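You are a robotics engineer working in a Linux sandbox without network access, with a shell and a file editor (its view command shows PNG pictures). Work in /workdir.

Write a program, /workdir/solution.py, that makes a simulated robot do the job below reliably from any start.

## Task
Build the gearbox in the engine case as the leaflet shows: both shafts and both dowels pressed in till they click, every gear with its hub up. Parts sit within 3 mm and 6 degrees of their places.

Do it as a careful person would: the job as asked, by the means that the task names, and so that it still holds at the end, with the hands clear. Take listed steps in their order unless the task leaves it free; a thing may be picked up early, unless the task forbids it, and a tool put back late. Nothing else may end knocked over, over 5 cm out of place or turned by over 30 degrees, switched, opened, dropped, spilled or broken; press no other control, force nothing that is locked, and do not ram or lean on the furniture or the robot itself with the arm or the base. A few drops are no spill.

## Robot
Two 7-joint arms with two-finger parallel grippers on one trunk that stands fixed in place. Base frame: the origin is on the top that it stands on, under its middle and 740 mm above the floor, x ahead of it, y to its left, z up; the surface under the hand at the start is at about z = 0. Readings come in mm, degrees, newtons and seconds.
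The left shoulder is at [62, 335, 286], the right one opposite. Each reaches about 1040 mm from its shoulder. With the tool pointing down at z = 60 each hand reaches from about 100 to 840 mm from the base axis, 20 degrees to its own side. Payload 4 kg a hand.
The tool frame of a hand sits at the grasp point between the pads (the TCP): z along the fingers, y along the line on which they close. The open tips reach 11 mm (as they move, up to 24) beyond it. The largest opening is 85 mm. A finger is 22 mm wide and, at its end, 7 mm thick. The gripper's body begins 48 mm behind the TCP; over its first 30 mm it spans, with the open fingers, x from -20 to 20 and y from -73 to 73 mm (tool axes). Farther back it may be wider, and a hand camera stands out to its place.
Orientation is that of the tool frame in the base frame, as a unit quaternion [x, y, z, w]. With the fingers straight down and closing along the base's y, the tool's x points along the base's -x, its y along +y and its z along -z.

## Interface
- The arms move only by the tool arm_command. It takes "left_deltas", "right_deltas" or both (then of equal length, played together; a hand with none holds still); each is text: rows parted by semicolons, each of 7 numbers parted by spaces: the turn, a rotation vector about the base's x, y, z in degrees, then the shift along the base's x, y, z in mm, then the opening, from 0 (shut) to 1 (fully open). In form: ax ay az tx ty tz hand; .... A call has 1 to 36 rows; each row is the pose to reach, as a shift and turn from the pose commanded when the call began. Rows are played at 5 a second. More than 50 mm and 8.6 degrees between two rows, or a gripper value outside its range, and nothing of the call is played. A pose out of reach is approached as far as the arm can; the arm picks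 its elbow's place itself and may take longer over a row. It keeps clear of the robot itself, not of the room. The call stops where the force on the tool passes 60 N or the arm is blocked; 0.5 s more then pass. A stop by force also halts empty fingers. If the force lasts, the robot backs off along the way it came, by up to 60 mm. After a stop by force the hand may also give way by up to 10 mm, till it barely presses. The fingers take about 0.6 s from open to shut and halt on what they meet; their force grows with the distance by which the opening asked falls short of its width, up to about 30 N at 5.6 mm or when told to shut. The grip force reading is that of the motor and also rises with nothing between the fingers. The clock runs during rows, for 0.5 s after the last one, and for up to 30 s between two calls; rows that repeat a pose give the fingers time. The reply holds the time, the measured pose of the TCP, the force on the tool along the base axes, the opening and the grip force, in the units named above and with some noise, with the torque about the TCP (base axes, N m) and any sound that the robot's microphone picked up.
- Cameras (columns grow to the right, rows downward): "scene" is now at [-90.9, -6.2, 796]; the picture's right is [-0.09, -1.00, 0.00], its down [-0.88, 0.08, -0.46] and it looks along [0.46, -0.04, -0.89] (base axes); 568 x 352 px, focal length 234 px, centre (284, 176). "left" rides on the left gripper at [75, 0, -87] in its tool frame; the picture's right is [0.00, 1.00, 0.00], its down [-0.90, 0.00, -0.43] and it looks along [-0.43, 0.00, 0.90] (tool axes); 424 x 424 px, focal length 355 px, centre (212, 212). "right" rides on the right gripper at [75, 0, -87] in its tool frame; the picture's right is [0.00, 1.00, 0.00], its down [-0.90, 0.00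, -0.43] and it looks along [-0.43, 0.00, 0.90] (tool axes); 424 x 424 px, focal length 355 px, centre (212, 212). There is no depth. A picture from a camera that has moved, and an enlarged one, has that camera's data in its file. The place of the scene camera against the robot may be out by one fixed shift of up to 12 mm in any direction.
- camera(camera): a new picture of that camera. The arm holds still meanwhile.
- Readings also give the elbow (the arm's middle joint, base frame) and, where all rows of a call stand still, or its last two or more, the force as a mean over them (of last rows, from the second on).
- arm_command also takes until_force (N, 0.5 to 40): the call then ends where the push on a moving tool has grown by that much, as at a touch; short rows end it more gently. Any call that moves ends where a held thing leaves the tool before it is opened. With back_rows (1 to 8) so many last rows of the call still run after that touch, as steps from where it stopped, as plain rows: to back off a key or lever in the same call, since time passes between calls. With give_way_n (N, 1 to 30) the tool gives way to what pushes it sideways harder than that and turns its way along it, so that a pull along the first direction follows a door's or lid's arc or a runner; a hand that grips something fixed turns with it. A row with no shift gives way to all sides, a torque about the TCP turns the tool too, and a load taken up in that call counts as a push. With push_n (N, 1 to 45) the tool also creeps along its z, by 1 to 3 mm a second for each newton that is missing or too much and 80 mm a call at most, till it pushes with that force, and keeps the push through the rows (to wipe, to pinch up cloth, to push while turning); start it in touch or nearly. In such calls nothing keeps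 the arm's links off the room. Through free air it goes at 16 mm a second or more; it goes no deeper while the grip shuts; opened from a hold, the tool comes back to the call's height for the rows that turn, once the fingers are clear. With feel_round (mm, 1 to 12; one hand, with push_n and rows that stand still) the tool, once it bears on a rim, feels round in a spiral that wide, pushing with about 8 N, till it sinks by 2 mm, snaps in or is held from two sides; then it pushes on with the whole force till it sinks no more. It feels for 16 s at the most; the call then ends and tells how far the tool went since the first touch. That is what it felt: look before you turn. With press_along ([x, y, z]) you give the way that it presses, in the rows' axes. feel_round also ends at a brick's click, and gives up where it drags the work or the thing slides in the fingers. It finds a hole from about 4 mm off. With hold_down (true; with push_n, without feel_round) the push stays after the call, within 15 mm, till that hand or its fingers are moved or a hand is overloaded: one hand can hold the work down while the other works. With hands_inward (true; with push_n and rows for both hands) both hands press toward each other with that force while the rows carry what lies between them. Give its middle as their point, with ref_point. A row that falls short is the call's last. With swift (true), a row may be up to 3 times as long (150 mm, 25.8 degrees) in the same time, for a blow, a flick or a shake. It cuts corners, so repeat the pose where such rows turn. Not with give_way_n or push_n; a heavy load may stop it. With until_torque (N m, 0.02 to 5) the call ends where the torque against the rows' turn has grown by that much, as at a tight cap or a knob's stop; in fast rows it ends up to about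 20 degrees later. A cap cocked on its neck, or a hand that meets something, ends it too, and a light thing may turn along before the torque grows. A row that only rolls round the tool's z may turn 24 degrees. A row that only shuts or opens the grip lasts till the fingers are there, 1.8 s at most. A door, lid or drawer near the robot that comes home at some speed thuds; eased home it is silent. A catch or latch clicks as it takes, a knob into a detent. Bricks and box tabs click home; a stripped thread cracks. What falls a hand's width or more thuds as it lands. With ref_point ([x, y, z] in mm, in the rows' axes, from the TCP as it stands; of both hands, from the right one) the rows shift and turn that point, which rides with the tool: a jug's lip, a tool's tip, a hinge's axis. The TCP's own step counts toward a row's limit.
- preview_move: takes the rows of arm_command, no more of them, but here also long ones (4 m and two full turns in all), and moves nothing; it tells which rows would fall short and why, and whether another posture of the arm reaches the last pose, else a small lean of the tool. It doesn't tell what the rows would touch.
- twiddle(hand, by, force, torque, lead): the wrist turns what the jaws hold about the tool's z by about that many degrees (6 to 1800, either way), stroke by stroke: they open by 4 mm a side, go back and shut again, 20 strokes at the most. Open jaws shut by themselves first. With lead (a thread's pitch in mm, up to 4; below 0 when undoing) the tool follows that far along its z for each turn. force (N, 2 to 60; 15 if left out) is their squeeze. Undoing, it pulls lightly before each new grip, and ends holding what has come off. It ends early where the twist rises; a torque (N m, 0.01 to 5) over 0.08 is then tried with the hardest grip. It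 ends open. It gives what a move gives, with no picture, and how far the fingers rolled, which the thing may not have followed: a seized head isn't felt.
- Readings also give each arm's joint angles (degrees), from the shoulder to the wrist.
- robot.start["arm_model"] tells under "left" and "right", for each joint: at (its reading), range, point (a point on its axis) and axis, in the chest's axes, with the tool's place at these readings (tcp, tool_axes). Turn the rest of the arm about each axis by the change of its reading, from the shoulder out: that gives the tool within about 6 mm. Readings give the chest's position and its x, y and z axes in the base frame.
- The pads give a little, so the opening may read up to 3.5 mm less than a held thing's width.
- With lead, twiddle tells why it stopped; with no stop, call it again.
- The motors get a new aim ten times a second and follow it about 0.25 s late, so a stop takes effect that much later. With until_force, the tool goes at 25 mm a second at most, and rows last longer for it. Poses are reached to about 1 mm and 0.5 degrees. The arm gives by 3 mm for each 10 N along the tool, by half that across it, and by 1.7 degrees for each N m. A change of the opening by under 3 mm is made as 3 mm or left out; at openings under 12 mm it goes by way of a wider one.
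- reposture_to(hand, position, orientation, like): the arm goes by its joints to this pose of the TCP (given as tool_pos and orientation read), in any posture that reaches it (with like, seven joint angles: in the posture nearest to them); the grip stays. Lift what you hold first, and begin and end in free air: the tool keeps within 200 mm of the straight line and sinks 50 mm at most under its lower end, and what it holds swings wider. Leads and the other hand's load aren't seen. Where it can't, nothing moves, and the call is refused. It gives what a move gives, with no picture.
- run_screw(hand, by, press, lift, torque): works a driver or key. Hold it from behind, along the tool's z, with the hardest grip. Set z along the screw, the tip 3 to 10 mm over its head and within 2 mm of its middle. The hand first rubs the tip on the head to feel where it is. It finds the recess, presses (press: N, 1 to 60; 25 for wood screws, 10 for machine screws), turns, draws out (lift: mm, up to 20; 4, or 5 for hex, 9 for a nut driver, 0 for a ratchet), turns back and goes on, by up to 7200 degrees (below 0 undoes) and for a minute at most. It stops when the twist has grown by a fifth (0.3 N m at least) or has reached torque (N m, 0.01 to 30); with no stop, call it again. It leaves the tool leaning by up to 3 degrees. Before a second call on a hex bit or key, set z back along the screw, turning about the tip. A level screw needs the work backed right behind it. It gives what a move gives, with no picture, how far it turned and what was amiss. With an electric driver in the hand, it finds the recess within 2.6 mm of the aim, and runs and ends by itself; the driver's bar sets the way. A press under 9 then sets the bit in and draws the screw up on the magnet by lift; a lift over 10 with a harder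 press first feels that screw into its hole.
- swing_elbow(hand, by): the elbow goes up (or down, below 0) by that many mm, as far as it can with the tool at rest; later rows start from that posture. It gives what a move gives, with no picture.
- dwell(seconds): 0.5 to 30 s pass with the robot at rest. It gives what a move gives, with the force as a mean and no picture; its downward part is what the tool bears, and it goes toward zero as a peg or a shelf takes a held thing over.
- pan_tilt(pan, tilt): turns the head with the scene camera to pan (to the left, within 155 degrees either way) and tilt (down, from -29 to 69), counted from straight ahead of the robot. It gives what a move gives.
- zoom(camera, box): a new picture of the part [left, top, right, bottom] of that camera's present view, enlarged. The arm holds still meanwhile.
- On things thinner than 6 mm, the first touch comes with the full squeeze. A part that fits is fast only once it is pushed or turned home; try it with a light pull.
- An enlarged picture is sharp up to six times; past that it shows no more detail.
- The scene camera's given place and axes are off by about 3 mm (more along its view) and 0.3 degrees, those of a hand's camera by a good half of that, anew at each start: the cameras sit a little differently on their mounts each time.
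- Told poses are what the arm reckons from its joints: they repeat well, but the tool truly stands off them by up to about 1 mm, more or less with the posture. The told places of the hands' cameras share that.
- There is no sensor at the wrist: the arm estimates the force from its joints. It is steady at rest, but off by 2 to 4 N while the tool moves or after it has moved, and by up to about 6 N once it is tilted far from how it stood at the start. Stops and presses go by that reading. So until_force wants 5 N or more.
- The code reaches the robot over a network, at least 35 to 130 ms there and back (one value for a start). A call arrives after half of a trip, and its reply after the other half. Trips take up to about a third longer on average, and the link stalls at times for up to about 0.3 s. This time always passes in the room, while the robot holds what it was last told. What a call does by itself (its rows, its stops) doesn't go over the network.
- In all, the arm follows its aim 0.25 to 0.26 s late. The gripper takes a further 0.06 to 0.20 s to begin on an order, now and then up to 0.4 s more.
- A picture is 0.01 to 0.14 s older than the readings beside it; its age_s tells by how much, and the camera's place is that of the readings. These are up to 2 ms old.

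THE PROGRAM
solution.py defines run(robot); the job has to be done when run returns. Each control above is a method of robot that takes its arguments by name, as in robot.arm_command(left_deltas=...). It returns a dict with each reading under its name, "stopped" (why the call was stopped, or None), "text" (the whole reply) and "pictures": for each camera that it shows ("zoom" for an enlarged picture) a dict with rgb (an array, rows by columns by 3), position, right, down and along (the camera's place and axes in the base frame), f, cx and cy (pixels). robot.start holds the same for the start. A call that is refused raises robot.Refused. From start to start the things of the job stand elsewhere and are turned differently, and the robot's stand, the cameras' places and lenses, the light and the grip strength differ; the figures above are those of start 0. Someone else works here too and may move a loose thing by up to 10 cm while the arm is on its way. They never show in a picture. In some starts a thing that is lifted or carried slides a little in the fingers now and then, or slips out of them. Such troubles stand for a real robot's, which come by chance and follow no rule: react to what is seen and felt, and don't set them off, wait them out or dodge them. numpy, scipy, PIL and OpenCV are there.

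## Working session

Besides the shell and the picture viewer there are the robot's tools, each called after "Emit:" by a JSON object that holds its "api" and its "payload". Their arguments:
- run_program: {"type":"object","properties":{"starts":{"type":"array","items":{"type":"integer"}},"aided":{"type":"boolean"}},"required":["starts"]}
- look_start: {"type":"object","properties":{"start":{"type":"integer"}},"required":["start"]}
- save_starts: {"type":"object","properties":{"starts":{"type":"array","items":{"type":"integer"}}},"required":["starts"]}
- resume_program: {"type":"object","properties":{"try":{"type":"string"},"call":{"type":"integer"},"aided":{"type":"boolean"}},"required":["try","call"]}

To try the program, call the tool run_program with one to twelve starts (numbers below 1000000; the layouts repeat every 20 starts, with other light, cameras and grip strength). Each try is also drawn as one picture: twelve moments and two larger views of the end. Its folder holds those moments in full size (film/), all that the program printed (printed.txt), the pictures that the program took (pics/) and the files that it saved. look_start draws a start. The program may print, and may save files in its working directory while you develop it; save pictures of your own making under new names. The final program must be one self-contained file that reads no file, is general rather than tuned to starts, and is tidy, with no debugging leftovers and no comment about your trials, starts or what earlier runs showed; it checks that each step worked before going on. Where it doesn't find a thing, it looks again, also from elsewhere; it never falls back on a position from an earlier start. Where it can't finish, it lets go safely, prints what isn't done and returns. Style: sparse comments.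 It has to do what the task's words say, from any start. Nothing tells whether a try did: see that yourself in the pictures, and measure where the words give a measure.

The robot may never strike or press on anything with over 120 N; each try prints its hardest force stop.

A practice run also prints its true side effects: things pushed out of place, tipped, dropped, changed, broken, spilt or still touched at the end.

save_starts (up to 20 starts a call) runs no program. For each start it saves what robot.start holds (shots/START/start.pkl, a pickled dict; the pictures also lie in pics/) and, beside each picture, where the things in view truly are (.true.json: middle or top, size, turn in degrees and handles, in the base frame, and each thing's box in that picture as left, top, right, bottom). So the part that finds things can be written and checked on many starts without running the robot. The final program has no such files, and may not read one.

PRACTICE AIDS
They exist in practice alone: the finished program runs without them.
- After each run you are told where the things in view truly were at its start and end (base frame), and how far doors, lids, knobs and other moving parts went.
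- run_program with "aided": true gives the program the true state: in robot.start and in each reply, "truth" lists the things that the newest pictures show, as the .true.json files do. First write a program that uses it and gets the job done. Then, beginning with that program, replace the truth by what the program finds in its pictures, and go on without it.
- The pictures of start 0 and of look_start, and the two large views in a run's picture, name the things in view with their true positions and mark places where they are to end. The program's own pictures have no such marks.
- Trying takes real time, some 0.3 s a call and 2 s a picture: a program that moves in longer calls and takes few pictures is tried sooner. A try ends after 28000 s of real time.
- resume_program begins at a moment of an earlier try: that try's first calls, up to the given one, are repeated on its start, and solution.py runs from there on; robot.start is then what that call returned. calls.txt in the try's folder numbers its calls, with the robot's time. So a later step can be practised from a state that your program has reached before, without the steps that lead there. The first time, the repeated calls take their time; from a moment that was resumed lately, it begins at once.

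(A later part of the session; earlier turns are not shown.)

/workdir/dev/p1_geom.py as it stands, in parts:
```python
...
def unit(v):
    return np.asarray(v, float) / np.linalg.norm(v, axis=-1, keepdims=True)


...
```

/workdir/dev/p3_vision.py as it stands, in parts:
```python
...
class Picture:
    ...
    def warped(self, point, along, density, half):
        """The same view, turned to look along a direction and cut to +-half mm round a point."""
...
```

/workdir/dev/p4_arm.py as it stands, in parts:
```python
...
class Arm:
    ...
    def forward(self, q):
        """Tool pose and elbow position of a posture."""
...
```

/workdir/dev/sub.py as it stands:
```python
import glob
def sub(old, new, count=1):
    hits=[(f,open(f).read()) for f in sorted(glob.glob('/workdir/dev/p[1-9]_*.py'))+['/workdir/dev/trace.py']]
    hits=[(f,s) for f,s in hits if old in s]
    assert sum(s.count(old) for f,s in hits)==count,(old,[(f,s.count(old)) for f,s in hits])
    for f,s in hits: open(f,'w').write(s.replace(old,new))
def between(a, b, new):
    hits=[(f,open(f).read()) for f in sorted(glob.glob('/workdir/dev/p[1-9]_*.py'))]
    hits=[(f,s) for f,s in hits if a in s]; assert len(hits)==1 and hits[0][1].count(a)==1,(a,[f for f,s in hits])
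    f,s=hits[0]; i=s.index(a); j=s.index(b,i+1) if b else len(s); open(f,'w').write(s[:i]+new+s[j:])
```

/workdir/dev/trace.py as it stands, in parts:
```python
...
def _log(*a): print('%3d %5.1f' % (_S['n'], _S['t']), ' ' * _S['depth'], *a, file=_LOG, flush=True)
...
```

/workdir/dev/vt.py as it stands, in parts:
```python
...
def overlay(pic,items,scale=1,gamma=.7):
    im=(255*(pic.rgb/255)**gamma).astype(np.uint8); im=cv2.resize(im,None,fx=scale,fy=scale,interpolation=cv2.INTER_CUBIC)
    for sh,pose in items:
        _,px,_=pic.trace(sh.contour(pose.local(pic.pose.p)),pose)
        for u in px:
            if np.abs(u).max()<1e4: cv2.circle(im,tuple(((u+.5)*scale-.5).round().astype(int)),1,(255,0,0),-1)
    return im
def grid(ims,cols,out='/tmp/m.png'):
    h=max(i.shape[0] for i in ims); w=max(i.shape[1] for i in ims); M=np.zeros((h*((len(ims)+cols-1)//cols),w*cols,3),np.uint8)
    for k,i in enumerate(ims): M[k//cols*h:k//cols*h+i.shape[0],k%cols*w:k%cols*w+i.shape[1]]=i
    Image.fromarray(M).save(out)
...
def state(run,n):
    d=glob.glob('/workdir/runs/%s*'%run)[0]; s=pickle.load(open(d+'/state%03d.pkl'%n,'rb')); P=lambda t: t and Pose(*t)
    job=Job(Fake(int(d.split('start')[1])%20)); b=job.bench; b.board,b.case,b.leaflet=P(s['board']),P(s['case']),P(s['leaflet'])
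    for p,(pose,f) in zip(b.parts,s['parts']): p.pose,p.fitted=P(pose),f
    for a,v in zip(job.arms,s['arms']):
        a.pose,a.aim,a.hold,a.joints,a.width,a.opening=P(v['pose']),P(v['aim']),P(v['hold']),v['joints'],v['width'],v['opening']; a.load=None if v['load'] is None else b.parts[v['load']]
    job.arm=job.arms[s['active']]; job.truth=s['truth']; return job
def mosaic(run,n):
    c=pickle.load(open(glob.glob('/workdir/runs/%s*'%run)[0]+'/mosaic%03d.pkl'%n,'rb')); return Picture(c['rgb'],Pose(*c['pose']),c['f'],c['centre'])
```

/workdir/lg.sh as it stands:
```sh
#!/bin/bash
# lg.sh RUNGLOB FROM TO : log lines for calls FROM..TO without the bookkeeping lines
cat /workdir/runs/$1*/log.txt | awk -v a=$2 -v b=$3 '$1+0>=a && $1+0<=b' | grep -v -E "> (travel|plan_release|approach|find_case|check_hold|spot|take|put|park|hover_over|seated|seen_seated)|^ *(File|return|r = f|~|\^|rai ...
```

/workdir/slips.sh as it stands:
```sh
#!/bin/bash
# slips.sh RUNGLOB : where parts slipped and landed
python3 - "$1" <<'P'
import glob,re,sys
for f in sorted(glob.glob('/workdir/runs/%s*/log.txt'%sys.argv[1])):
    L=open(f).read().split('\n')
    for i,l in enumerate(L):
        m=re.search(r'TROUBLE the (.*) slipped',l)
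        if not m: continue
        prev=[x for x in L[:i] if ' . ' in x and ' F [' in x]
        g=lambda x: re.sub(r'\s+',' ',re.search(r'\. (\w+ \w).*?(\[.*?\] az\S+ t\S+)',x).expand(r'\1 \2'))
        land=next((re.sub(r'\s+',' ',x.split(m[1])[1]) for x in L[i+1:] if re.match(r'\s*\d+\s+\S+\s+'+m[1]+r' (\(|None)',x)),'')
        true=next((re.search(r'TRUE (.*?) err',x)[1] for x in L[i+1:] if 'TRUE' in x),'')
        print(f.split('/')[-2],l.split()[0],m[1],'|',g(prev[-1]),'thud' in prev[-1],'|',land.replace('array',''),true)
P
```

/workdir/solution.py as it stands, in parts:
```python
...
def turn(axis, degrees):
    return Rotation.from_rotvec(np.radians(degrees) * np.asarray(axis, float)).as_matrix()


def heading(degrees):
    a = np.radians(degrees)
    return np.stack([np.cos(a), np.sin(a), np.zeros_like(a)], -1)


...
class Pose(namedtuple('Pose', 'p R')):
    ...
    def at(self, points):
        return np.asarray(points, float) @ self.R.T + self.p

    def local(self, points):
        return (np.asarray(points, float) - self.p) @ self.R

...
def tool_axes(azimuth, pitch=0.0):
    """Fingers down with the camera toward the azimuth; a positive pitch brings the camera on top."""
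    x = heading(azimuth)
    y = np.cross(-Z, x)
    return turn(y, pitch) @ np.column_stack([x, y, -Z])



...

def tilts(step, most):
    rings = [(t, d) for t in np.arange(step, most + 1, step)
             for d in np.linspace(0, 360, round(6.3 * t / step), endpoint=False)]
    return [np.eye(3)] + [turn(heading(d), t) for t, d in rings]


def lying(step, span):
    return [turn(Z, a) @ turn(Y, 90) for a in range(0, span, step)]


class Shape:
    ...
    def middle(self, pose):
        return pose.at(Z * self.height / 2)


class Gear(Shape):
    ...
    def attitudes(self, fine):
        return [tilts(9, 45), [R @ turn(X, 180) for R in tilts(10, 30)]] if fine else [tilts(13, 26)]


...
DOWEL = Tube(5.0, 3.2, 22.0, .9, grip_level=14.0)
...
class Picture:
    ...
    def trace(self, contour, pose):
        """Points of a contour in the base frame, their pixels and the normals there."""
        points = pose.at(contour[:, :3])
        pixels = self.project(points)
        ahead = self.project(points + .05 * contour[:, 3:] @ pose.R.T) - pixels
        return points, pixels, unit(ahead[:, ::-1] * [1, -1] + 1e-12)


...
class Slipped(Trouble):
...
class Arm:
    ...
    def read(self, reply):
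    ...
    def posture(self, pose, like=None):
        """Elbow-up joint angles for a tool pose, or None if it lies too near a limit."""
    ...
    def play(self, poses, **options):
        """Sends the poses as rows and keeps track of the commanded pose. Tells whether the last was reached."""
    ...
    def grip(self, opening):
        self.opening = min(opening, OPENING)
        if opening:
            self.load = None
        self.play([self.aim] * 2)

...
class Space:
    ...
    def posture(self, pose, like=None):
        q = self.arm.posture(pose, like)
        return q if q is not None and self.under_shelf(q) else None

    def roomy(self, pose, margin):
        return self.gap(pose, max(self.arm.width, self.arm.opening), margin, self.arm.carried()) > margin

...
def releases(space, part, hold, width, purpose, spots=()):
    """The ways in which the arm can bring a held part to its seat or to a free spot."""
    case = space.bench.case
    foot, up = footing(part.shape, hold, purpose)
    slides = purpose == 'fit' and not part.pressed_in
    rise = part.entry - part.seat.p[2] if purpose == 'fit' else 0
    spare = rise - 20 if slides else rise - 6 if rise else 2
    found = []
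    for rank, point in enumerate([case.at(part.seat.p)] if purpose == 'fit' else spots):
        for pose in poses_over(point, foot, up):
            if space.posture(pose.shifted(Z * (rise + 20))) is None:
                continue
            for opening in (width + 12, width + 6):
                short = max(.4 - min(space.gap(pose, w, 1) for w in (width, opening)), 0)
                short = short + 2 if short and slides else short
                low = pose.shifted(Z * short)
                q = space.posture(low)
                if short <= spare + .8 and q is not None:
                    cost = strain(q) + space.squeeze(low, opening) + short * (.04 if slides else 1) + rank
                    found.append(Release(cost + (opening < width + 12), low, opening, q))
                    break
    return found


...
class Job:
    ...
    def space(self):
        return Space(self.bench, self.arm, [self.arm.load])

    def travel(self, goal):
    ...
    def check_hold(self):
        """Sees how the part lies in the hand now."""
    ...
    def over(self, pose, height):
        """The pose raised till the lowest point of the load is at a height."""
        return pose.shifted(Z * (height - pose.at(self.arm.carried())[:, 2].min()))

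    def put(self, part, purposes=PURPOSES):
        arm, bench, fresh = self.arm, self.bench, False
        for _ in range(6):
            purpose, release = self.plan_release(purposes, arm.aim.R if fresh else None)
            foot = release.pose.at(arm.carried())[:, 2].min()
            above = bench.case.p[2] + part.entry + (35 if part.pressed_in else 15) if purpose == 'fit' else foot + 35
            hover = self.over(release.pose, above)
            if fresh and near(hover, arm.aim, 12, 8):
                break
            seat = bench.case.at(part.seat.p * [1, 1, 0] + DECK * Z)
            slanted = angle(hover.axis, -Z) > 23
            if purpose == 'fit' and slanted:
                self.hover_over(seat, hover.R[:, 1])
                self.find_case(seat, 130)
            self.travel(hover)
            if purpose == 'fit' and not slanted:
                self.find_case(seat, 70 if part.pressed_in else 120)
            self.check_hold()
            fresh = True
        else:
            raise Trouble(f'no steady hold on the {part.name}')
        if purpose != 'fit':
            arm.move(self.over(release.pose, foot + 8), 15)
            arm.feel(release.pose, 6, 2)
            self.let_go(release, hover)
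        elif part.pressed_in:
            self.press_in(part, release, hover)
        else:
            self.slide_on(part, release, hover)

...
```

```bash
cd /workdir; cat > /tmp/e4.py <<'E'
exec(open('/workdir/dev/sub.py').read())
sub("spare = rise - 20 if slides else rise - 6 if rise else 2","spare = rise - 20 if slides else rise - 6 if rise else 5 if purpose == 'lay' else 2")
sub('''            self.check_hold()
            fresh = True''','''            if purpose != 'lay':
                self.check_hold()
            fresh = True''')
between('def tilts(step, most):','def lying(','''def tilts(step, most, least=0):
    rings = [(t, round(360 * np.sin(np.radians(t)) / step)) for t in np.arange(least, most + 1, step)]
    return [turn(heading(d), t) for t, count in rings for d in np.linspace(0, 360, max(count, 1), endpoint=False)]


''')
sub("return [tilts(9, 45), [R @ turn(X, 180) for R in tilts(10, 30)]] if fine else [tilts(13, 26)]",
    "return [tilts(9, 45), tilts(12, 140, 54), tilts(10, 180, 150)] if fine else [tilts(13, 26)]")
E
python3 /tmp/e4.py
cat > dev/drops.py <<'E'

# ======================= deliberate drops (development only) =======================
MAX_TROUBLES = 25
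_put, _dropped = Job.put, set()
def _dropping(self, part, *a):
    global _RNG
    if '_RNG' not in globals(): _RNG = np.random.default_rng(int(abs(self.arms[0].lens.pose.p.sum()) * 1e4) + SEED)
    chance = DROP_CHANCE[type(part.shape).__name__ if part.shape is not DOWEL else 'Dowel']
    first = part.name not in _dropped
    if first and not (part.shape is DOWEL and _RNG.random() < .3): _dropped.add(part.name)
    if first and _RNG.random() < chance:
        arm, b = self.arm, self.bench; space = self.space()
        for _ in range(60):
            p = b.case.at([_RNG.uniform(-125, 85), _RNG.uniform(-60, 55), 0]) if _RNG.random() < IN_CASE else b.board.at([_RNG.uniform(-330, 330), _RNG.uniform(-140, 140), 0])
            pitch = _RNG.choice([0, 0, 15, -15]) if _RNG.random() > FLIP else _RNG.choice([60, -60])
            R = tool_axes(_RNG.uniform(0, 360), pitch)
            pose = self.over(Pose(p - R @ part.shape.middle(arm.hold), R), _RNG.uniform(70, 150))
            if space.posture(pose) is not None and space.roomy(pose, 12): break
        else: return _put(self, part, *a)
        self.travel(pose); arm.grip(arm.width + 15); arm.play([arm.aim] * 3)
        part.pose, part.lost_at = None, np.r_[pose.p[:2], 16]
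        _log('DROPPED', part.name, b.case.local(pose.p), 'TROUBLE the %s slipped out' % part.name); _S['troubles'].append('%d:drop %s' % (_S['n'], part.name[:14]))
        raise Slipped('dropped')
    return _put(self, part, *a)
Job.put = _dropping
E
cat > mk.sh <<'E'
#!/bin/bash
# mk.sh [clean | drops 'SETTINGS']: builds solution.py from the parts (with the tracer unless "clean")
cd /workdir; cat dev/p[1-9]_*.py > solution.py; [ "$1" = clean ] || cat dev/trace.py >> solution.py
[ "$1" = drops ] && { cat dev/drops.py; echo "$2"; } >> solution.py
python3 -m py_compile solution.py
E
./mk.sh drops 'SEED=0; IN_CASE=.85; FLIP=0; DROP_CHANCE=dict(Gear=.35, Tube=.4, Dowel=.9, Shaft=0)'
```

```text
(no output)
```

Emit:
{"api": "run_program", "payload": {"starts": [55,46,47,48,49,50,52,54], "aided": true}}

```text
start 55: the program ran to its end; ended at 1226 s after 362 calls; force stops 0; side effects: none; picture: runs/024_start55/film.png
truly, at the start (base frame, mm): largest silver gear middle [246.0, 279.0, 20.0], turned -178.0 degrees; small black gear middle [472.0, -74.0, 20.0], turned -35.0 degrees; large silver gear middle [371.0, 417.0, 18.0], turned 98.0 degrees; middle black gear middle [256.0, -263.0, 20.0], turned -176.0 degrees; small silver gear middle [487.0, 148.0, 17.0], turned 16.0 degrees; large black gear middle [205.0, -13.0, 15.0], turned 164.0 degrees; smallest silver gear middle [204.0, 186.0, 14.0], turned 57.0 degrees; bronze bush middle [394.0, -201.0, 18.0], turned -164.0 degrees; black main shaft middle [440.0, -130.0, 71.0], turned -90.0 degrees; silver countershaft middle [440.0, -190.0, 71.0], turned -90.0 degrees; hollow dowel middle [489.0, 16.0, 5.0], turned -162.0 degrees; hollow dowel middle [341.0, 201.0, 18.0], turned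 -1.0 degrees; left engine case middle [321.0, 60.0, 27.0], turned -90.0 degrees; gearbox parts board middle [350.0, 60.0, 15.0], turned -90.0 degrees; gearbox leaflet middle [625.0, 60.0, 133.0], turned -90.0 degrees
truly, at the end (base frame, mm): largest silver gear middle [325.0, -3.0, 44.0], turned 36.0 degrees; small black gear middle [472.0, -72.0, 20.0], turned -34.0 degrees; large silver gear middle [289.0, 300.0, 38.0], turned 164.0 degrees; middle black gear middle [256.0, -263.0, 20.0], turned -176.0 degrees; small silver gear middle [487.0, 148.0, 17.0], turned 16.0 degrees; large black gear middle [205.0, -13.0, 15.0], turned 164.0 degrees; smallest silver gear middle [204.0, 186.0, 14.0], turned 57.0 degrees; bronze bush middle [394.0, -201.0, 18.0], turned -164.0 degrees; black main shaft middle [325.0, 38.0, 75.0], turned -45.0 degrees; silver countershaft middle [325.0, -3.0, 75.0], turned -45.0 degrees; hollow dowel middle [489.0, 16.0, 5.0], turned -162.0 degrees; hollow dowel middle [341.0, 201.0, 18.0], turned -1.0 degrees; orange shop t-shirt middle [407.0, 633.0, 44.0], its own corners (two of the hem, then the upper outer ends) [[399.0, 727.0, 3.0], [426.0, 623.0, 2.0], [279.0, 714.0, 12.0], [467.0, 702.0, 1.0]], the middle of its top edge [375.0, 523.0, 5.0], 12% lying open; gearbox leaflet middle [626.0, 61.0, 133.0], turned -90.0 degrees
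SystemError: too many troubles
fitted 3, 362 calls, sim 1226 s, real 2152 s ['76:drop largest silver', '76:dropped', '129:drop large silver g', '129:dropped', '172:large silver gear is not where it was', '234:large silver gear cannot be found', '298:large silver gear cannot be found', '362:large silver gear cannot be found']

start 46: the program ran to its end; ended at 1113 s after 304 calls; force stops 0; side effects: none; picture: runs/024_start46/film.png
truly, at the start (base frame, mm): largest silver gear middle [175.0, 319.0, 20.0], turned 154.0 degrees; small black gear middle [440.0, 88.0, 15.0], turned 49.0 degrees; large silver gear middle [200.0, 437.0, 8.0], turned -54.0 degrees; middle black gear middle [194.0, -245.0, 20.0], turned 138.0 degrees; small silver gear middle [423.0, 176.0, 20.0], turned 103.0 degrees; large black gear middle [121.0, -70.0, 8.0], turned 12.0 degrees; smallest silver gear middle [134.0, 196.0, 8.0], turned 145.0 degrees; bronze bush middle [351.0, -172.0, 18.0], turned 95.0 degrees; black main shaft middle [390.0, -130.0, 71.0], turned -90.0 degrees; silver countershaft middle [390.0, -190.0, 71.0], turned -90.0 degrees; hollow dowel middle [392.0, 229.0, 17.0], turned -38.0 degrees; hollow dowel middle [422.0, -162.0, 17.0], turned 177.0 degrees; gearbox leaflet middle [575.0, 47.0, 133.0], turned -88.0 degrees; left engine case middle [271.0, 60.0, 27.0], turned -90.0 degrees; gearbox parts board middle [300.0, 60.0, 15.0], turned -90.0 degrees; orange shop t-shirt middle [358.0, 633.0, 44.0], its own corners (two of the hem, then the upper outer ends) [[350.0, 727.0, 3.0], [376.0, 623.0, 2.0], [229.0, 714.0, 12.0], [417.0, 702.0, 1.0]], the middle of its top edge [326.0, 523.0, 5.0], 12% lying open
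truly, at the end (base frame, mm): largest silver gear middle [275.0, -3.0, 44.0], turned 135.0 degrees; small black gear middle [440.0, 88.0, 15.0], turned 49.0 degrees; large silver gear middle [275.0, -4.0, 113.0], turned 130.0 degrees; middle black gear middle [194.0, -245.0, 20.0], turned 138.0 degrees; small silver gear middle [423.0, 176.0, 20.0], turned 103.0 degrees; large black gear middle [121.0, -70.0, 8.0], turned 12.0 degrees; smallest silver gear middle [134.0, 196.0, 8.0], turned 145.0 degrees; bronze bush middle [351.0, -172.0, 18.0], turned 95.0 degrees; black main shaft middle [275.0, 38.0, 75.0], turned -75.0 degrees; hollow dowel middle [392.0, 229.0, 17.0], turned -38.0 degrees; orange shop t-shirt middle [358.0, 633.0, 44.0], its own corners (two of the hem, then the upper outer ends) [[350.0, 727.0, 3.0], [376.0, 623.0, 2.0], [229.0, 714.0, 12.0], [417.0, 702.0, 1.0]], the middle of its top edge [326.0, 523.0, 5.0], 12% lying open; gearbox leaflet middle [575.0, 47.0, 133.0], turned -88.0 degrees
SystemError: too many troubles
fitted 3, 304 calls, sim 1113 s, real 2097 s ['114:large silver gear is not at its seat', '180:large silver gear cannot be found', '242:large silver gear cannot be found', '304:large silver gear cannot be found']

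start 47: the program ran to its end; ended at 265 s after 153 calls; force stops 0; side effects: none; picture: runs/024_start47/film.png
truly, at the start (base frame, mm): largest silver gear middle [133.0, 68.0, 8.0], turned 101.0 degrees; small black gear middle [414.0, -190.0, 20.0], turned -126.0 degrees; large silver gear middle [341.0, 222.0, 20.0], turned 113.0 degrees; middle black gear middle [175.0, -357.0, 20.0], turned 16.0 degrees; small silver gear middle [378.0, 114.0, 20.0], turned -121.0 degrees; large black gear middle [153.0, -131.0, 15.0], turned 56.0 degrees; smallest silver gear middle [202.0, 193.0, 20.0], turned 81.0 degrees; bronze bush middle [378.0, -438.0, 18.0], turned 7.0 degrees; black main shaft middle [390.0, -280.0, 71.0], turned -90.0 degrees; silver countershaft middle [390.0, -340.0, 71.0], turned -90.0 degrees; hollow dowel middle [427.0, -55.0, 17.0], turned 134.0 degrees; gearbox leaflet middle [561.0, -59.0, 133.0], turned -88.0 degrees; left engine case middle [271.0, -90.0, 27.0], turned -90.0 degrees; gearbox parts board middle [300.0, -90.0, 15.0], turned -90.0 degrees
truly, at the end (base frame, mm): largest silver gear middle [275.0, -153.0, 44.0], turned 40.0 degrees; small black gear middle [275.0, -112.0, 60.0], turned -83.0 degrees; large silver gear middle [275.0, -153.0, 60.0], turned 144.0 degrees; middle black gear middle [175.0, -357.0, 20.0], turned 16.0 degrees; small silver gear middle [275.0, -153.0, 76.0], turned -150.0 degrees; large black gear middle [153.0, -131.0, 15.0], turned 56.0 degrees; smallest silver gear middle [202.0, 193.0, 20.0], turned 81.0 degrees; bronze bush middle [378.0, -438.0, 18.0], turned 7.0 degrees; black main shaft middle [275.0, -112.0, 75.0], turned -61.0 degrees; silver countershaft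 middle [275.0, -153.0, 75.0], turned -32.0 degrees; hollow dowel middle [427.0, -55.0, 17.0], turned 134.0 degrees; orange shop t-shirt middle [358.0, 483.0, 44.0], its own corners (two of the hem, then the upper outer ends) [[350.0, 577.0, 3.0], [376.0, 473.0, 2.0], [229.0, 564.0, 12.0], [417.0, 552.0, 1.0]], the middle of its top edge [326.0, 373.0, 5.0], 12% lying open; left engine case middle [271.0, -90.0, 27.0], turned -90.0 degrees; gearbox parts board middle [300.0, -90.0, 15.0], turned -90.0 degrees
SystemError: too many troubles
fitted 6, 152 calls, sim 265 s, real 256 s ['150:no free way for right arm', '151:no free way for right arm', '152:no free way for right arm']

start 48: the program ran to its end; ended at 736 s after 252 calls; force stops 0; side effects: none; picture: runs/024_start48/film.png
truly, at the start (base frame, mm): largest silver gear middle [126.0, 190.0, 8.0], turned 3.0 degrees; small black gear middle [418.0, 128.0, 20.0], turned 112.0 degrees; large silver gear middle [422.0, 381.0, 20.0], turned 166.0 degrees; middle black gear middle [207.0, -198.0, 20.0], turned 61.0 degrees; small silver gear middle [356.0, 265.0, 20.0], turned -143.0 degrees; large black gear middle [310.0, -174.0, 20.0], turned -51.0 degrees; smallest silver gear middle [219.0, 396.0, 20.0], turned 159.0 degrees; bronze bush middle [272.0, -248.0, 18.0], turned -113.0 degrees; black main shaft middle [390.0, -130.0, 71.0], turned -90.0 degrees; silver countershaft middle [390.0, -190.0, 71.0], turned -90.0 degrees; gearbox leaflet middle [566.0, 108.0, 133.0], turned -93.0 degrees; gearbox parts board middle [300.0, 60.0, 15.0], turned -90.0 degrees; left engine case middle [271.0, 60.0, 27.0], turned -90.0 degrees
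truly, at the end (base frame, mm): largest silver gear middle [126.0, 190.0, 8.0], turned 3.0 degrees; small black gear middle [418.0, 128.0, 20.0], turned 112.0 degrees; large silver gear middle [422.0, 381.0, 20.0], turned 166.0 degrees; middle black gear middle [207.0, -198.0, 20.0], turned 61.0 degrees; small silver gear middle [356.0, 265.0, 20.0], turned -143.0 degrees; large black gear middle [310.0, -174.0, 20.0], turned -51.0 degrees; smallest silver gear middle [219.0, 396.0, 20.0], turned 158.0 degrees; bronze bush middle [272.0, -248.0, 18.0], turned -113.0 degrees; black main shaft middle [264.0, 44.0, 45.0], turned 121.0 degrees; silver countershaft middle [390.0, -190.0, 71.0], turned -90.0 degrees; orange shop t-shirt middle [358.0, 633.0, 44.0], its own corners (two of the hem, then the upper outer ends) [[350.0, 727.0, 3.0], [376.0, 623.0, 2.0], [229.0, 714.0, 12.0], [417.0, 702.0, 1.0]], the middle of its top edge [326.0, 523.0, 5.0], 12% lying open
SystemError: too many troubles
fitted 0, 252 calls, sim 736 s, real 1350 s ['37:right arm did not arrive: None', '63:black main shaft did not click', '132:black main shaft cannot be found', '192:black main shaft cannot be found', '252:black main shaft cannot be found']

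start 49: the program ran to its end; ended at 440 s after 256 calls; force stops 0; side effects: none; picture: runs/024_start49/film.png
truly, at the start (base frame, mm): largest silver gear middle [199.0, 174.0, 15.0], turned -164.0 degrees; small black gear middle [328.0, -264.0, 20.0], turned 144.0 degrees; large silver gear middle [369.0, 290.0, 20.0], turned 35.0 degrees; middle black gear middle [199.0, -371.0, 8.0], turned -20.0 degrees; small silver gear middle [449.0, 67.0, 20.0], turned 7.0 degrees; large black gear middle [184.0, -36.0, 8.0], turned 155.0 degrees; smallest silver gear middle [209.0, 294.0, 15.0], turned 32.0 degrees; bronze bush middle [452.0, -379.0, 18.0], turned 115.0 degrees; black main shaft middle [440.0, -230.0, 71.0], turned -90.0 degrees; silver countershaft middle [440.0, -290.0, 71.0], turned -90.0 degrees; hollow dowel middle [410.0, 125.0, 17.0], turned -168.0 degrees; hollow dowel middle [479.0, -125.0, 17.0], turned -140.0 degrees; left engine case middle [321.0, -40.0, 27.0], turned -90.0 degrees; gearbox parts board middle [350.0, -40.0, 15.0], turned -90.0 degrees; gearbox leaflet middle [613.0, -43.0, 133.0], turned -89.0 degrees
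truly, at the end (base frame, mm): largest silver gear middle [325.0, -103.0, 44.0], turned 145.0 degrees; small black gear middle [325.0, -62.0, 60.0], turned 142.0 degrees; large silver gear middle [325.0, -103.0, 60.0], turned -9.0 degrees; middle black gear middle [326.0, -62.0, 76.0], turned 68.0 degrees; small silver gear middle [325.0, -103.0, 76.0], turned -38.0 degrees; large black gear middle [326.0, -62.0, 92.0], turned 80.0 degrees; smallest silver gear middle [326.0, -103.0, 92.0], turned -30.0 degrees; bronze bush middle [282.0, 10.0, 32.0], turned -141.0 degrees; black main shaft middle [325.0, -62.0, 75.0], turned -60.0 degrees; silver countershaft middle [325.0, -103.0, 75.0], turned -45.0 degrees; hollow dowel middle [410.0, 125.0, 17.0], turned -168.0 degrees; hollow dowel middle [479.0, -125.0, 17.0], turned -140.0 degrees; left engine case middle [321.0, -40.0, 27.0], turned -90.0 degrees; gearbox parts board middle [350.0, -40.0, 15.0], turned -90.0 degrees; gearbox leaflet middle [613.0, -43.0, 133.0], turned -89.0 degrees; orange shop t-shirt middle [407.0, 533.0, 44.0], its own corners (two of the hem, then the upper outer ends) [[399.0, 627.0, 3.0], [426.0, 523.0, 2.0], [279.0, 614.0, 12.0], [467.0, 602.0, 1.0]], the middle of its top edge [376.0, 423.0, 5.0], 12% lying open
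SystemError: too many troubles
fitted 9, 256 calls, sim 440 s, real 426 s ['211:drop bronze bush', '211:dropped', '226:no way to take bronze bush', '241:no way to take bronze bush', '256:no way to take bronze bush']

start 50: the program ran to its end; ended at 1555 s after 439 calls; force stops 0; side effects: none; picture: runs/024_start50/film.png
truly, at the start (base frame, mm): largest silver gear middle [194.0, 416.0, 14.0], turned -166.0 degrees; small black gear middle [366.0, -44.0, 20.0], turned 77.0 degrees; large silver gear middle [367.0, 342.0, 20.0], turned 32.0 degrees; middle black gear middle [177.0, -195.0, 8.0], turned -22.0 degrees; small silver gear middle [467.0, 8.0, 20.0], turned 98.0 degrees; large black gear middle [197.0, 84.0, 8.0], turned 83.0 degrees; smallest silver gear middle [183.0, 323.0, 8.0], turned -14.0 degrees; bronze bush middle [298.0, -233.0, 18.0], turned 85.0 degrees; black main shaft middle [440.0, -80.0, 71.0], turned -90.0 degrees; silver countershaft middle [440.0, -140.0, 71.0], turned -90.0 degrees; hollow dowel middle [416.0, 24.0, 19.0], turned -85.0 degrees; hollow dowel middle [507.0, 175.0, 5.0], turned -47.0 degrees; left engine case middle [321.0, 110.0, 27.0], turned -90.0 degrees; gearbox parts board middle [350.0, 110.0, 15.0], turned -90.0 degrees; gearbox leaflet middle [625.0, 110.0, 133.0], turned -90.0 degrees; orange shop t-shirt middle [407.0, 683.0, 44.0], its own corners (two of the hem, then the upper outer ends) [[399.0, 777.0, 3.0], [426.0, 673.0, 2.0], [278.0, 764.0, 12.0], [467.0, 752.0, 1.0]], the middle of its top edge [375.0, 573.0, 5.0], 12% lying open
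truly, at the end (base frame, mm): largest silver gear middle [325.0, 47.0, 44.0], turned 118.0 degrees; small black gear middle [325.0, 88.0, 60.0], turned 74.0 degrees; large silver gear middle [325.0, 47.0, 60.0], turned -108.0 degrees; middle black gear middle [177.0, -195.0, 8.0], turned -22.0 degrees; small silver gear middle [325.0, 170.0, 41.0], turned -50.0 degrees; large black gear middle [197.0, 84.0, 8.0], turned 83.0 degrees; smallest silver gear middle [183.0, 323.0, 8.0], turned -14.0 degrees; black main shaft middle [325.0, 88.0, 75.0], turned -45.0 degrees; silver countershaft middle [325.0, 47.0, 75.0], turned -90.0 degrees; hollow dowel middle [507.0, 175.0, 5.0], turned -47.0 degrees; orange shop t-shirt middle [407.0, 683.0, 44.0], its own corners (two of the hem, then the upper outer ends) [[399.0, 777.0, 3.0], [426.0, 673.0, 2.0], [278.0, 764.0, 12.0], [467.0, 752.0, 1.0]], the middle of its top edge [375.0, 573.0, 5.0], 12% lying open; gearbox leaflet middle [625.0, 110.0, 133.0], turned -90.0 degrees
SystemError: too many troubles
fitted 5, 439 calls, sim 1555 s, real 2515 s ['108:drop large silver g', '108:dropped', '124:large silver gear is not where it was', '187:large silver gear cannot be found', '252:drop small silver g', '252:dropped', '315:small silver gear cannot be found', '377:small silver gear cannot be found', '439:small silver gear cannot be found']

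start 52: the program ran to its end; ended at 1683 s after 452 calls; force stops 0; side effects: none; picture: runs/024_start52/film.png
truly, at the start (base frame, mm): largest silver gear middle [170.0, 128.0, 8.0], turned -23.0 degrees; small black gear middle [490.0, -194.0, 15.0], turned -40.0 degrees; large silver gear middle [346.0, 331.0, 15.0], turned 118.0 degrees; middle black gear middle [268.0, -300.0, 20.0], turned -122.0 degrees; small silver gear middle [486.0, 175.0, 18.0], turned 176.0 degrees; large black gear middle [177.0, -78.0, 8.0], turned 119.0 degrees; smallest silver gear middle [207.0, 262.0, 15.0], turned -177.0 degrees; bronze bush middle [416.0, -370.0, 18.0], turned 85.0 degrees; black main shaft middle [440.0, -230.0, 71.0], turned -90.0 degrees; silver countershaft middle [440.0, -290.0, 71.0], turned -90.0 degrees; hollow dowel middle [503.0, 22.0, 5.0], turned -165.0 degrees; hollow dowel middle [293.0, -187.0, 17.0], turned -135.0 degrees; left engine case middle [321.0, -40.0, 27.0], turned -90.0 degrees; gearbox parts board middle [350.0, -40.0, 15.0], turned -90.0 degrees; gearbox leaflet middle [628.0, -20.0, 133.0], turned -90.0 degrees
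truly, at the end (base frame, mm): largest silver gear middle [325.0, -103.0, 44.0], turned -84.0 degrees; small black gear middle [490.0, -194.0, 15.0], turned -40.0 degrees; large silver gear middle [284.0, -10.0, 45.0], turned -110.0 degrees; middle black gear middle [268.0, -300.0, 20.0], turned -122.0 degrees; small silver gear middle [486.0, 175.0, 18.0], turned 176.0 degrees; large black gear middle [177.0, -78.0, 8.0], turned 119.0 degrees; smallest silver gear middle [207.0, 262.0, 15.0], turned -177.0 degrees; bronze bush middle [416.0, -370.0, 18.0], turned 85.0 degrees; black main shaft middle [325.0, -62.0, 75.0], turned -76.0 degrees; silver countershaft middle [325.0, -103.0, 75.0], turned -45.0 degrees; hollow dowel middle [503.0, 22.0, 5.0], turned -165.0 degrees; hollow dowel middle [293.0, -187.0, 17.0], turned -135.0 degrees; orange shop t-shirt middle [408.0, 533.0, 44.0], its own corners (two of the hem, then the upper outer ends) [[400.0, 627.0, 3.0], [426.0, 523.0, 2.0], [279.0, 614.0, 12.0], [467.0, 602.0, 1.0]], the middle of its top edge [376.0, 423.0, 5.0], 12% lying open
Stopped: the large silver gear is not where it was.
Not fitted: large silver gear, small black gear, small silver gear, middle black gear, smallest silver gear, large black gear, bronze bush, first dowel, second dowel
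fitted 3, 452 calls, sim 1683 s, real 2681 s ['102:drop large silver g', '102:dropped', '120:large silver gear is not where it was', '189:large silver gear cannot be found', '204:large silver gear is not where it was', '271:large silver gear cannot be found', '286:large silver gear is not where it was', '352:large silver gear cannot be found', '367:large silver gear is not where it was', '433:large silver gear cannot be found', '448:large silver gear is not where it was']

start 54: the program ran to its end; ended at 1765 s after 428 calls; force stops 0; side effects: none; picture: runs/024_start54/film.png
truly, at the start (base frame, mm): largest silver gear middle [198.0, 143.0, 15.0], turned -63.0 degrees; small black gear middle [479.0, -144.0, 20.0], turned -23.0 degrees; large silver gear middle [308.0, 282.0, 20.0], turned 83.0 degrees; middle black gear middle [176.0, -304.0, 8.0], turned -49.0 degrees; small silver gear middle [456.0, 118.0, 20.0], turned 33.0 degrees; large black gear middle [238.0, -202.0, 20.0], turned -124.0 degrees; smallest silver gear middle [203.0, 254.0, 14.0], turned 128.0 degrees; bronze bush middle [301.0, -431.0, 6.0], turned 45.0 degrees; black main shaft middle [440.0, -230.0, 71.0], turned -90.0 degrees; silver countershaft middle [440.0, -290.0, 71.0], turned -90.0 degrees; hollow dowel middle [498.0, -191.0, 5.0], turned 151.0 degrees; hollow dowel middle [439.0, 49.0, 17.0], turned 139.0 degrees; gearbox leaflet middle [630.0, -18.0, 133.0], turned -91.0 degrees; left engine case middle [321.0, -40.0, 27.0], turned -90.0 degrees; gearbox parts board middle [350.0, -40.0, 15.0], turned -90.0 degrees
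truly, at the end (base frame, mm): largest silver gear middle [363.0, 55.0, 47.0], turned 117.0 degrees; small black gear middle [479.0, -144.0, 20.0], turned -23.0 degrees; large silver gear middle [308.0, 282.0, 20.0], turned 83.0 degrees; middle black gear middle [176.0, -304.0, 8.0], turned -49.0 degrees; small silver gear middle [456.0, 118.0, 20.0], turned 33.0 degrees; large black gear middle [238.0, -202.0, 20.0], turned -124.0 degrees; smallest silver gear middle [203.0, 254.0, 14.0], turned 128.0 degrees; bronze bush middle [301.0, -431.0, 6.0], turned 45.0 degrees; black main shaft middle [325.0, -62.0, 75.0], turned -75.0 degrees; silver countershaft middle [325.0, -103.0, 75.0], turned -60.0 degrees; hollow dowel middle [498.0, -191.0, 5.0], turned 151.0 degrees; hollow dowel middle [439.0, 49.0, 17.0], turned 139.0 degrees; orange shop t-shirt middle [407.0, 533.0, 44.0], its own corners (two of the hem, then the upper outer ends) [[399.0, 627.0, 3.0], [426.0, 523.0, 2.0], [279.0, 614.0, 12.0], [467.0, 602.0, 1.0]], the middle of its top edge [376.0, 423.0, 5.0], 12% lying open
Stopped: the largest silver gear is not where it was.
Not fitted: largest silver gear, large silver gear, small black gear, small silver gear, middle black gear, smallest silver gear, large black gear, bronze bush, first dowel, second dowel
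fitted 2, 428 calls, sim 1765 s, real 2789 s ['74:drop largest silver', '74:dropped', '91:largest silver gear is not where it was', '158:largest silver gear cannot be found', '174:largest silver gear is not where it was', '241:largest silver gear cannot be found', '257:largest silver gear is not where it was', '324:largest silver gear cannot be found', '340:largest silver gear is not where it was', '407:largest silver gear cannot be found', '423:largest silver gear is not where it was']
```

```bash
cd /workdir; ./lg.sh 024_start46 97 114 170; echo; ./lg.sh 024_start48 26 40 230 ; echo;  ./lg.sh 024_start47 141 152 150
```

```text
 97 192.7 . arm l [198.3 444. 64. ] az105 t39.9 F [ 1.2 1. -2.7] w 51.2 
 97 192.7 = fit 0.0 [277.1 -11.1 76.2] open 63
 98 194.0 . arm l [198.1 444.2 110. ] az105 t39.9 F [ 0.5 -0.1 -2.7] w 51.2 
 99 197.7 . rep l [335.7 318.9 147.9] az14 t21.0 F [-1.5 2.1 -3.7] w 51.2 
100 201.2 . rep l [270.8 11.1 243.2] az-75 t0.2 F [ 0.3 1.2 -4.4] w 51.2 
101 202.2 . arm l [271.2 10.9 242.9] az-75 t0.2 F [ 0.1 1.5 -4.5] w 51.2 
102 202.2 ~ refine 0.79 [275.1 37. 25.9] moved [ 0.2 -1.4 -1.4] tilt 0.0
103 204.9 . rep l [277.5 -11.4 169.4] az-75 t40.1 F [-1.4 3.8 -2.8] w 51.2 
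104 205.9 . arm l [277.5 -11.2 169.6] az-75 t40.0 F [-1.4 3.9 -2.8] w 51.2 
105 205.9 ~ polish 0.72 [ 3.7 -0. 18.3] moved [-0.4 -0. 0.9] tilt 139.8
105 205.9 = None TRUE [276.0, -4.0, 154.0] t0 err [-0.8 1.4 -0.7]
105 205.9 = fit 0.0 [277.3 -13.4 75.2] open 63
105 205.9 > slide_on large silver gear
106 207.1 . arm l [277.4 -13.4 160.2] az-75 t40.0 F [-1.2 2.3 -3.1] w 51.2 
107 209.8 . arm l {'uf': 8} [277.2 -12.1 128.2] az-75 t40.4 F [-0.5 5.5 -2.1] w 50.8 ['row 11 : FORCE']
108 211.1 . arm l [277.2 -13. 128.2] az-75 t40.4 F [-0.3 3.6 -3.5] w 63.2 
109 212.5 . arm l [277.2 -13.1 168.5] az-75 t40.2 F [-0.5 0.1 -4.1] w 63.2 
110 212.5 ~ polish -0.02 [274.2 -4.7 58.9] moved [-0.8 0. -0. ] tilt 0.3
110 212.5 = False TRUE [275.0, -4.0, 113.0] t7 err [ 0.1 -0.7 -54.1]
111 217.0 . rep l [260. -5.1 260.7] az-0 t0.1 F [ 0.6 2.5 -2.8] w 63.2 
112 217.9 . arm l [260. -5.1 260.5] az-0 t0.2 F [ 0.7 2.4 -2.7] w 63.2 
113 217.9 ~ refine 0.85 [275.7 37.9 26.4] moved [0.6 0.9 0.5] tilt 0.0
114 217.9 ~ polish -0.00 [275.6 -4.5 59.6] moved [-0.1 -0.7 0.2] tilt 2.0
114 217.9 = False TRUE [275.0, -4.0, 113.0] t7 err [ 0.7 0.2 -53.6]
114 217.9 TROUBLE the large silver gear is not at its seat
114 217.9 > recover large silver gear

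 26 62.2 . arm r [ 388.3 -130.5 184.3] az105 t0.1 F [-1. 0.9 -0.3] w 50.3 
 27 62.2 ~ find 0.86 [ 389.5 -128.7 72.6] moved [1.4 1.1 1.6] tilt 0.1
 27 62.2 ~ refine 0.86 [ 389.8 -129.3 71. ] moved [ 0.1 -0.1 0. ] tilt 0.0
 27 62.2 = True TRUE [390.0, -130.0, 71.0] t0 err [-0.2 0.7 0. ]
 28 65.5 . arm r [ 389.4 -129.8 184.7] az105 t0.2 F [-1.1 0.5 -0.8] w 30.3 
 28 65.5 = grasp 3.3 right [ 389.8 -129.3 84.5] w 16 open 30
 29 67.4 . arm r [ 389.8 -129.6 104.7] az105 t0.2 F [ 0.8 -0.3 0.3] w 30.0 
 30 67.4 ~ polish 0.84 [ 389.7 -129.6 71.1] moved [-0. -0.2 0.1] tilt 0.1
 31 69.1 . arm r {'uf': 8} [ 389.2 -129.7 84.2] az105 t0.2 F [0.5 0.6 0.8] w 30.3 
 32 70.5 . arm r [ 389.6 -129.7 84.3] az105 t0.2 F [0.3 0.2 1. ] w 16.6 
 33 72.3 . arm r [ 389.4 -129.8 124.8] az105 t0.2 F [ 1.1 1. -1.8] w 16.6 
 33 72.3 = fit 0.0 [273.8 38.9 88.2] open 29
 34 74.5 . arm r [273.4 39.2 135.5] az135 t0.1 F [ 0.3 0.6 -1.1] w 16.6 
 35 74.5 ~ refine 0.88 [274.5 39. 27.2] moved [0.8 0. 0.2] tilt 0.0
 36 74.5 ~ polish 0.25 [ 0.1 -0.3 15.7] moved [ 0. -0.3 2.5] tilt 179.8
 36 74.5 ~ polish 0.27 [ 0.1 -0.5 14.1] moved [ 0. -0.4 1.7] tilt 179.8
 36 74.5 = None TRUE [279.0, 34.0, 96.0] t19 err [-5.7 5.2 26.3]
 36 74.5 = fit 0.0 [274.6 39. 88.4] open 29
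 36 74.5 > press_in black main shaft
 37 76.4 . arm r [273.3 43.2 113.1] az135 t0.2 F [-3.9 3.2 15. ] w 16.6 
 37 76.4 TROUBLE the right arm did not arrive: None
 37 76.4 > recover black main shaft
 37 76.4 > survey 
 38 77.7 . arm r [274.5 38.9 150.3] az135 t0.1 F [-0.1 0.2 -2.3] w 16.6 
 39 81.2 . rep r [ 366.1 -325.2 243.2] az58 t0.2 F [-0.6 1. -2.1] w 16.6 
 40 84.5 . rep r [ 149.7 -475.2 280. ] az-20 t0.2 F [-0.4 0.9 -2.7] w 16.6 

141 251.3 . arm r [ 275. -152.7 168.8] az45 t0.1 F [ 0.4 -1.4 0.6] w 57.3 
142 251.3 ~ polish 0.78 [ 274.9 -153.1 75.2] moved [ 0.2 0.1 -0.6] tilt 0.4
142 251.3 = True TRUE [275.0, -153.0, 76.0] t0 err [-0.3 -0.2 -0.2]
142 251.3 > advance middle black gear
142 251.3 REFUSED reposture_to it found no way there; nothing moved
143 254.9 . arm r [ 160.2 -365.8 229.9] az30 t0.3 F [-0.6 -1.1 1.2] w 70.4 
144 255.9 . arm r [ 160.7 -365.8 230.1] az30 t0.1 F [-0.4 -1. 1. ] w 70.4 
145 255.9 ~ find 0.91 [ 174.3 -356.7 17.8] moved [ 0.2 1.6 -2.5] tilt 1.0
145 255.9 ~ refine 0.89 [ 174.8 -356.4 20. ] moved [ 0. 0.1 -0. ] tilt 0.0
145 255.9 = True TRUE [175.0, -357.0, 20.0] t0 err [-0.2 0.6 -0. ]
146 258.1 . arm r [ 160.4 -365.8 240.1] az30 t0.2 F [ 0.3 -1. 1.3] w 50.4 
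147 259.1 . arm r [ 160.8 -365.9 250.2] az30 t0.2 F [-0.7 -0.9 -0.3] w 50.4 
148 260.1 . arm r [ 160.9 -365.9 259.8] az30 t0.2 F [-0.4 -0.8 -0.7] w 50.4 
149 261.1 . arm r [ 160.7 -365.8 270.3] az30 t0.2 F [-0.7 -1.7 0.6] w 50.4 
150 262.0 . arm r [ 160.6 -366. 280.2] az30 t0.2 F [-0.8 -1.8 1.1] w 50.4 
150 262.0 TROUBLE no free way for the right arm
150 262.0 > recover middle black gear
151 263.7 . arm r [ 160.6 -366. 280.1] az30 t0.2 F [-0.7 -2. 1.3] w 60.5 
151 263.7 > survey 
151 263.7 TROUBLE no free way for the right arm
151 263.7 > recover middle black gear
152 265.1 . arm r [ 160.6 -366. 280.1] az30 t0.2 F [-0.8 -1.9 1.3] w 70.4 
152 265.1 > survey 
152 265.1 TROUBLE no free way for the right arm
152 265.1 Traceback (most recent call last):
```

```bash
cd /workdir; ./lg.sh 024_start47 130 143 150 | grep "\. "; cat > /tmp/c5.py <<'E'
exec(open('/workdir/dev/vt.py').read())
job=state('024_start47',150); b=job.bench; arm=job.arm
print(arm.joints, arm.posture(arm.aim), arm.posture(arm.aim,arm.joints), arm.forward(arm.joints), arm.pose)
E
python3 /tmp/c5.py; sed -n '140,146p' runs/024_start47/calls.txt | cut -c1-400; grep -c REFUSED runs/02[234]*/log.txt | tr '\n' ' ' | sed 's/runs.//g; s/.log.txt//g'
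```

```text
130 234.8 . arm r {'uf': 8} [391.5 59.1 35.1] az75 t0.2 F [ 0.6 -0.8 0.4] w 59.1 
131 236.1 . arm r [391.5 59.1 34.9] az75 t0.2 F [ 0.5 -0.5 0.4] w 44.9 
132 237.9 . arm r [391.2 59.3 75.2] az75 t0.2 F [-1.7 -1. 0.2] w 44.9 
133 239.6 . arm r [391.6 59.2 170. ] az75 t0.3 F [-0.2 -0.8 -0.6] w 44.9 
134 242.3 . rep r [ 274.7 -154. 170.2] az45 t0.1 F [-0.7 -0.7 0.3] w 44.9 
135 243.2 . arm r [ 274.8 -153.8 166.6] az45 t0.1 F [ 0.3 -1.5 -0.9] w 44.9 
137 243.2 ~ polish 0.72 [-0.7 -0. 16. ] moved [-0.6 -0. 1.1] tilt 179.8
138 244.5 . arm r [ 274.9 -152.8 160.8] az45 t0.1 F [-0.4 -1.5 -0.9] w 44.9 
139 248.6 . arm r {'uf': 8} [ 275.3 -153.1 91.5] az45 t0.1 F [0.2 0. 0.3] w 44.9 
140 249.8 . arm r [ 275.2 -153.1 91.5] az45 t0.1 F [ 0.4 -0.4 1.4] w 57.3 
141 251.3 . arm r [ 275. -152.7 168.8] az45 t0.1 F [ 0.4 -1.4 0.6] w 57.3 
143 254.9 . arm r [ 160.2 -365.8 229.9] az30 t0.3 F [-0.6 -1.1 1.2] w 70.4 
[ 15.3 -31.3  15.1 131.    8.   79.4  26.2] [-19.48 -28.34   0.   130.58   0.    77.76  49.48] [-19.48 -28.34   0.   130.58   0.    77.76  49.48] (Pose(p=array([ 158.05, -367.71,  278.63]), R=array([[ 0.87,  0.5 ,  0.  ],
       [ 0.5 , -0.87, -0.  ],
       [ 0.  ,  0.  , -1.  ]])), array([-151.07, -387.59,  645.36])) Pose(p=array([ 160.6, -366. ,  280.2]), R=array([[ 0.87,  0.5 ,  0.  ],
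       [ 0.5 , -0.87, -0.  ],
       [ 0.  ,  0.  , -1.  ]]))
140 249.8 s arm_command
141 251.3 s arm_command
142 251.4 s zoom
143 254.9 s arm_command
144 255.9 s arm_command
145 255.9 s zoom
146 258.1 s arm_command
022_start10:0 022_start11:0 022_start13:0 022_start14:1 022_start15:0 022_start16:0 022_start17:0 022_start18:0 022_start19:0 023_start11:0 023_start13:0 023_start15:0 023_start17:0 023_start19:0 023_start40:2 023_start41:1 023_start42:0 023_start44:0 023_start45:0 024_start46:0 024_start47:1 024_start48:0 024_start49:0 024_start50:0 024_start52:0 024_start54:0 024_start55:0 
```

```bash
cd /workdir; for s in 55 50 52 54 49 48 46; do ls runs/024_start$s/mosaic*.pkl | tr '\n' ' ' | sed 's/runs.024_start[0-9]*.mosaic//g; s/.pkl//g'; echo; done; cat > /tmp/c6.py <<'E'
exec(open('/workdir/dev/vt.py').read())
ims=[]
for run,n,c in (('024_start55',-1,(289,300,38)),('024_start50',-1,(325,170,41)),('024_start52',-1,(284,-10,45)),('024_start54',-1,(363,55,47)),('024_start49',-1,(282,10,32)),('024_start48',-1,(264,44,45)),('024_start46',-1,(275,-4,113))):
    n=int(sorted(glob.glob('/workdir/runs/%s/mosaic*.pkl'%run))[n][-7:-4]); p=mosaic(run,n); c=np.array(c,float)
    v=p.warped(c,unit(c-p.pose.p),2.2,80); ims.append(overlay(v,[]))
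grid(ims,4)
E
python3 /tmp/c6.py
```

```text
019 088 141 183 244 308 
019 119 135 197 263 325 387 
019 115 132 199 216 281 298 362 379 443 
019 085 103 168 186 251 269 334 352 417 
019 222 237 252 
019 048 082 142 202 
019 129 190 252 
```

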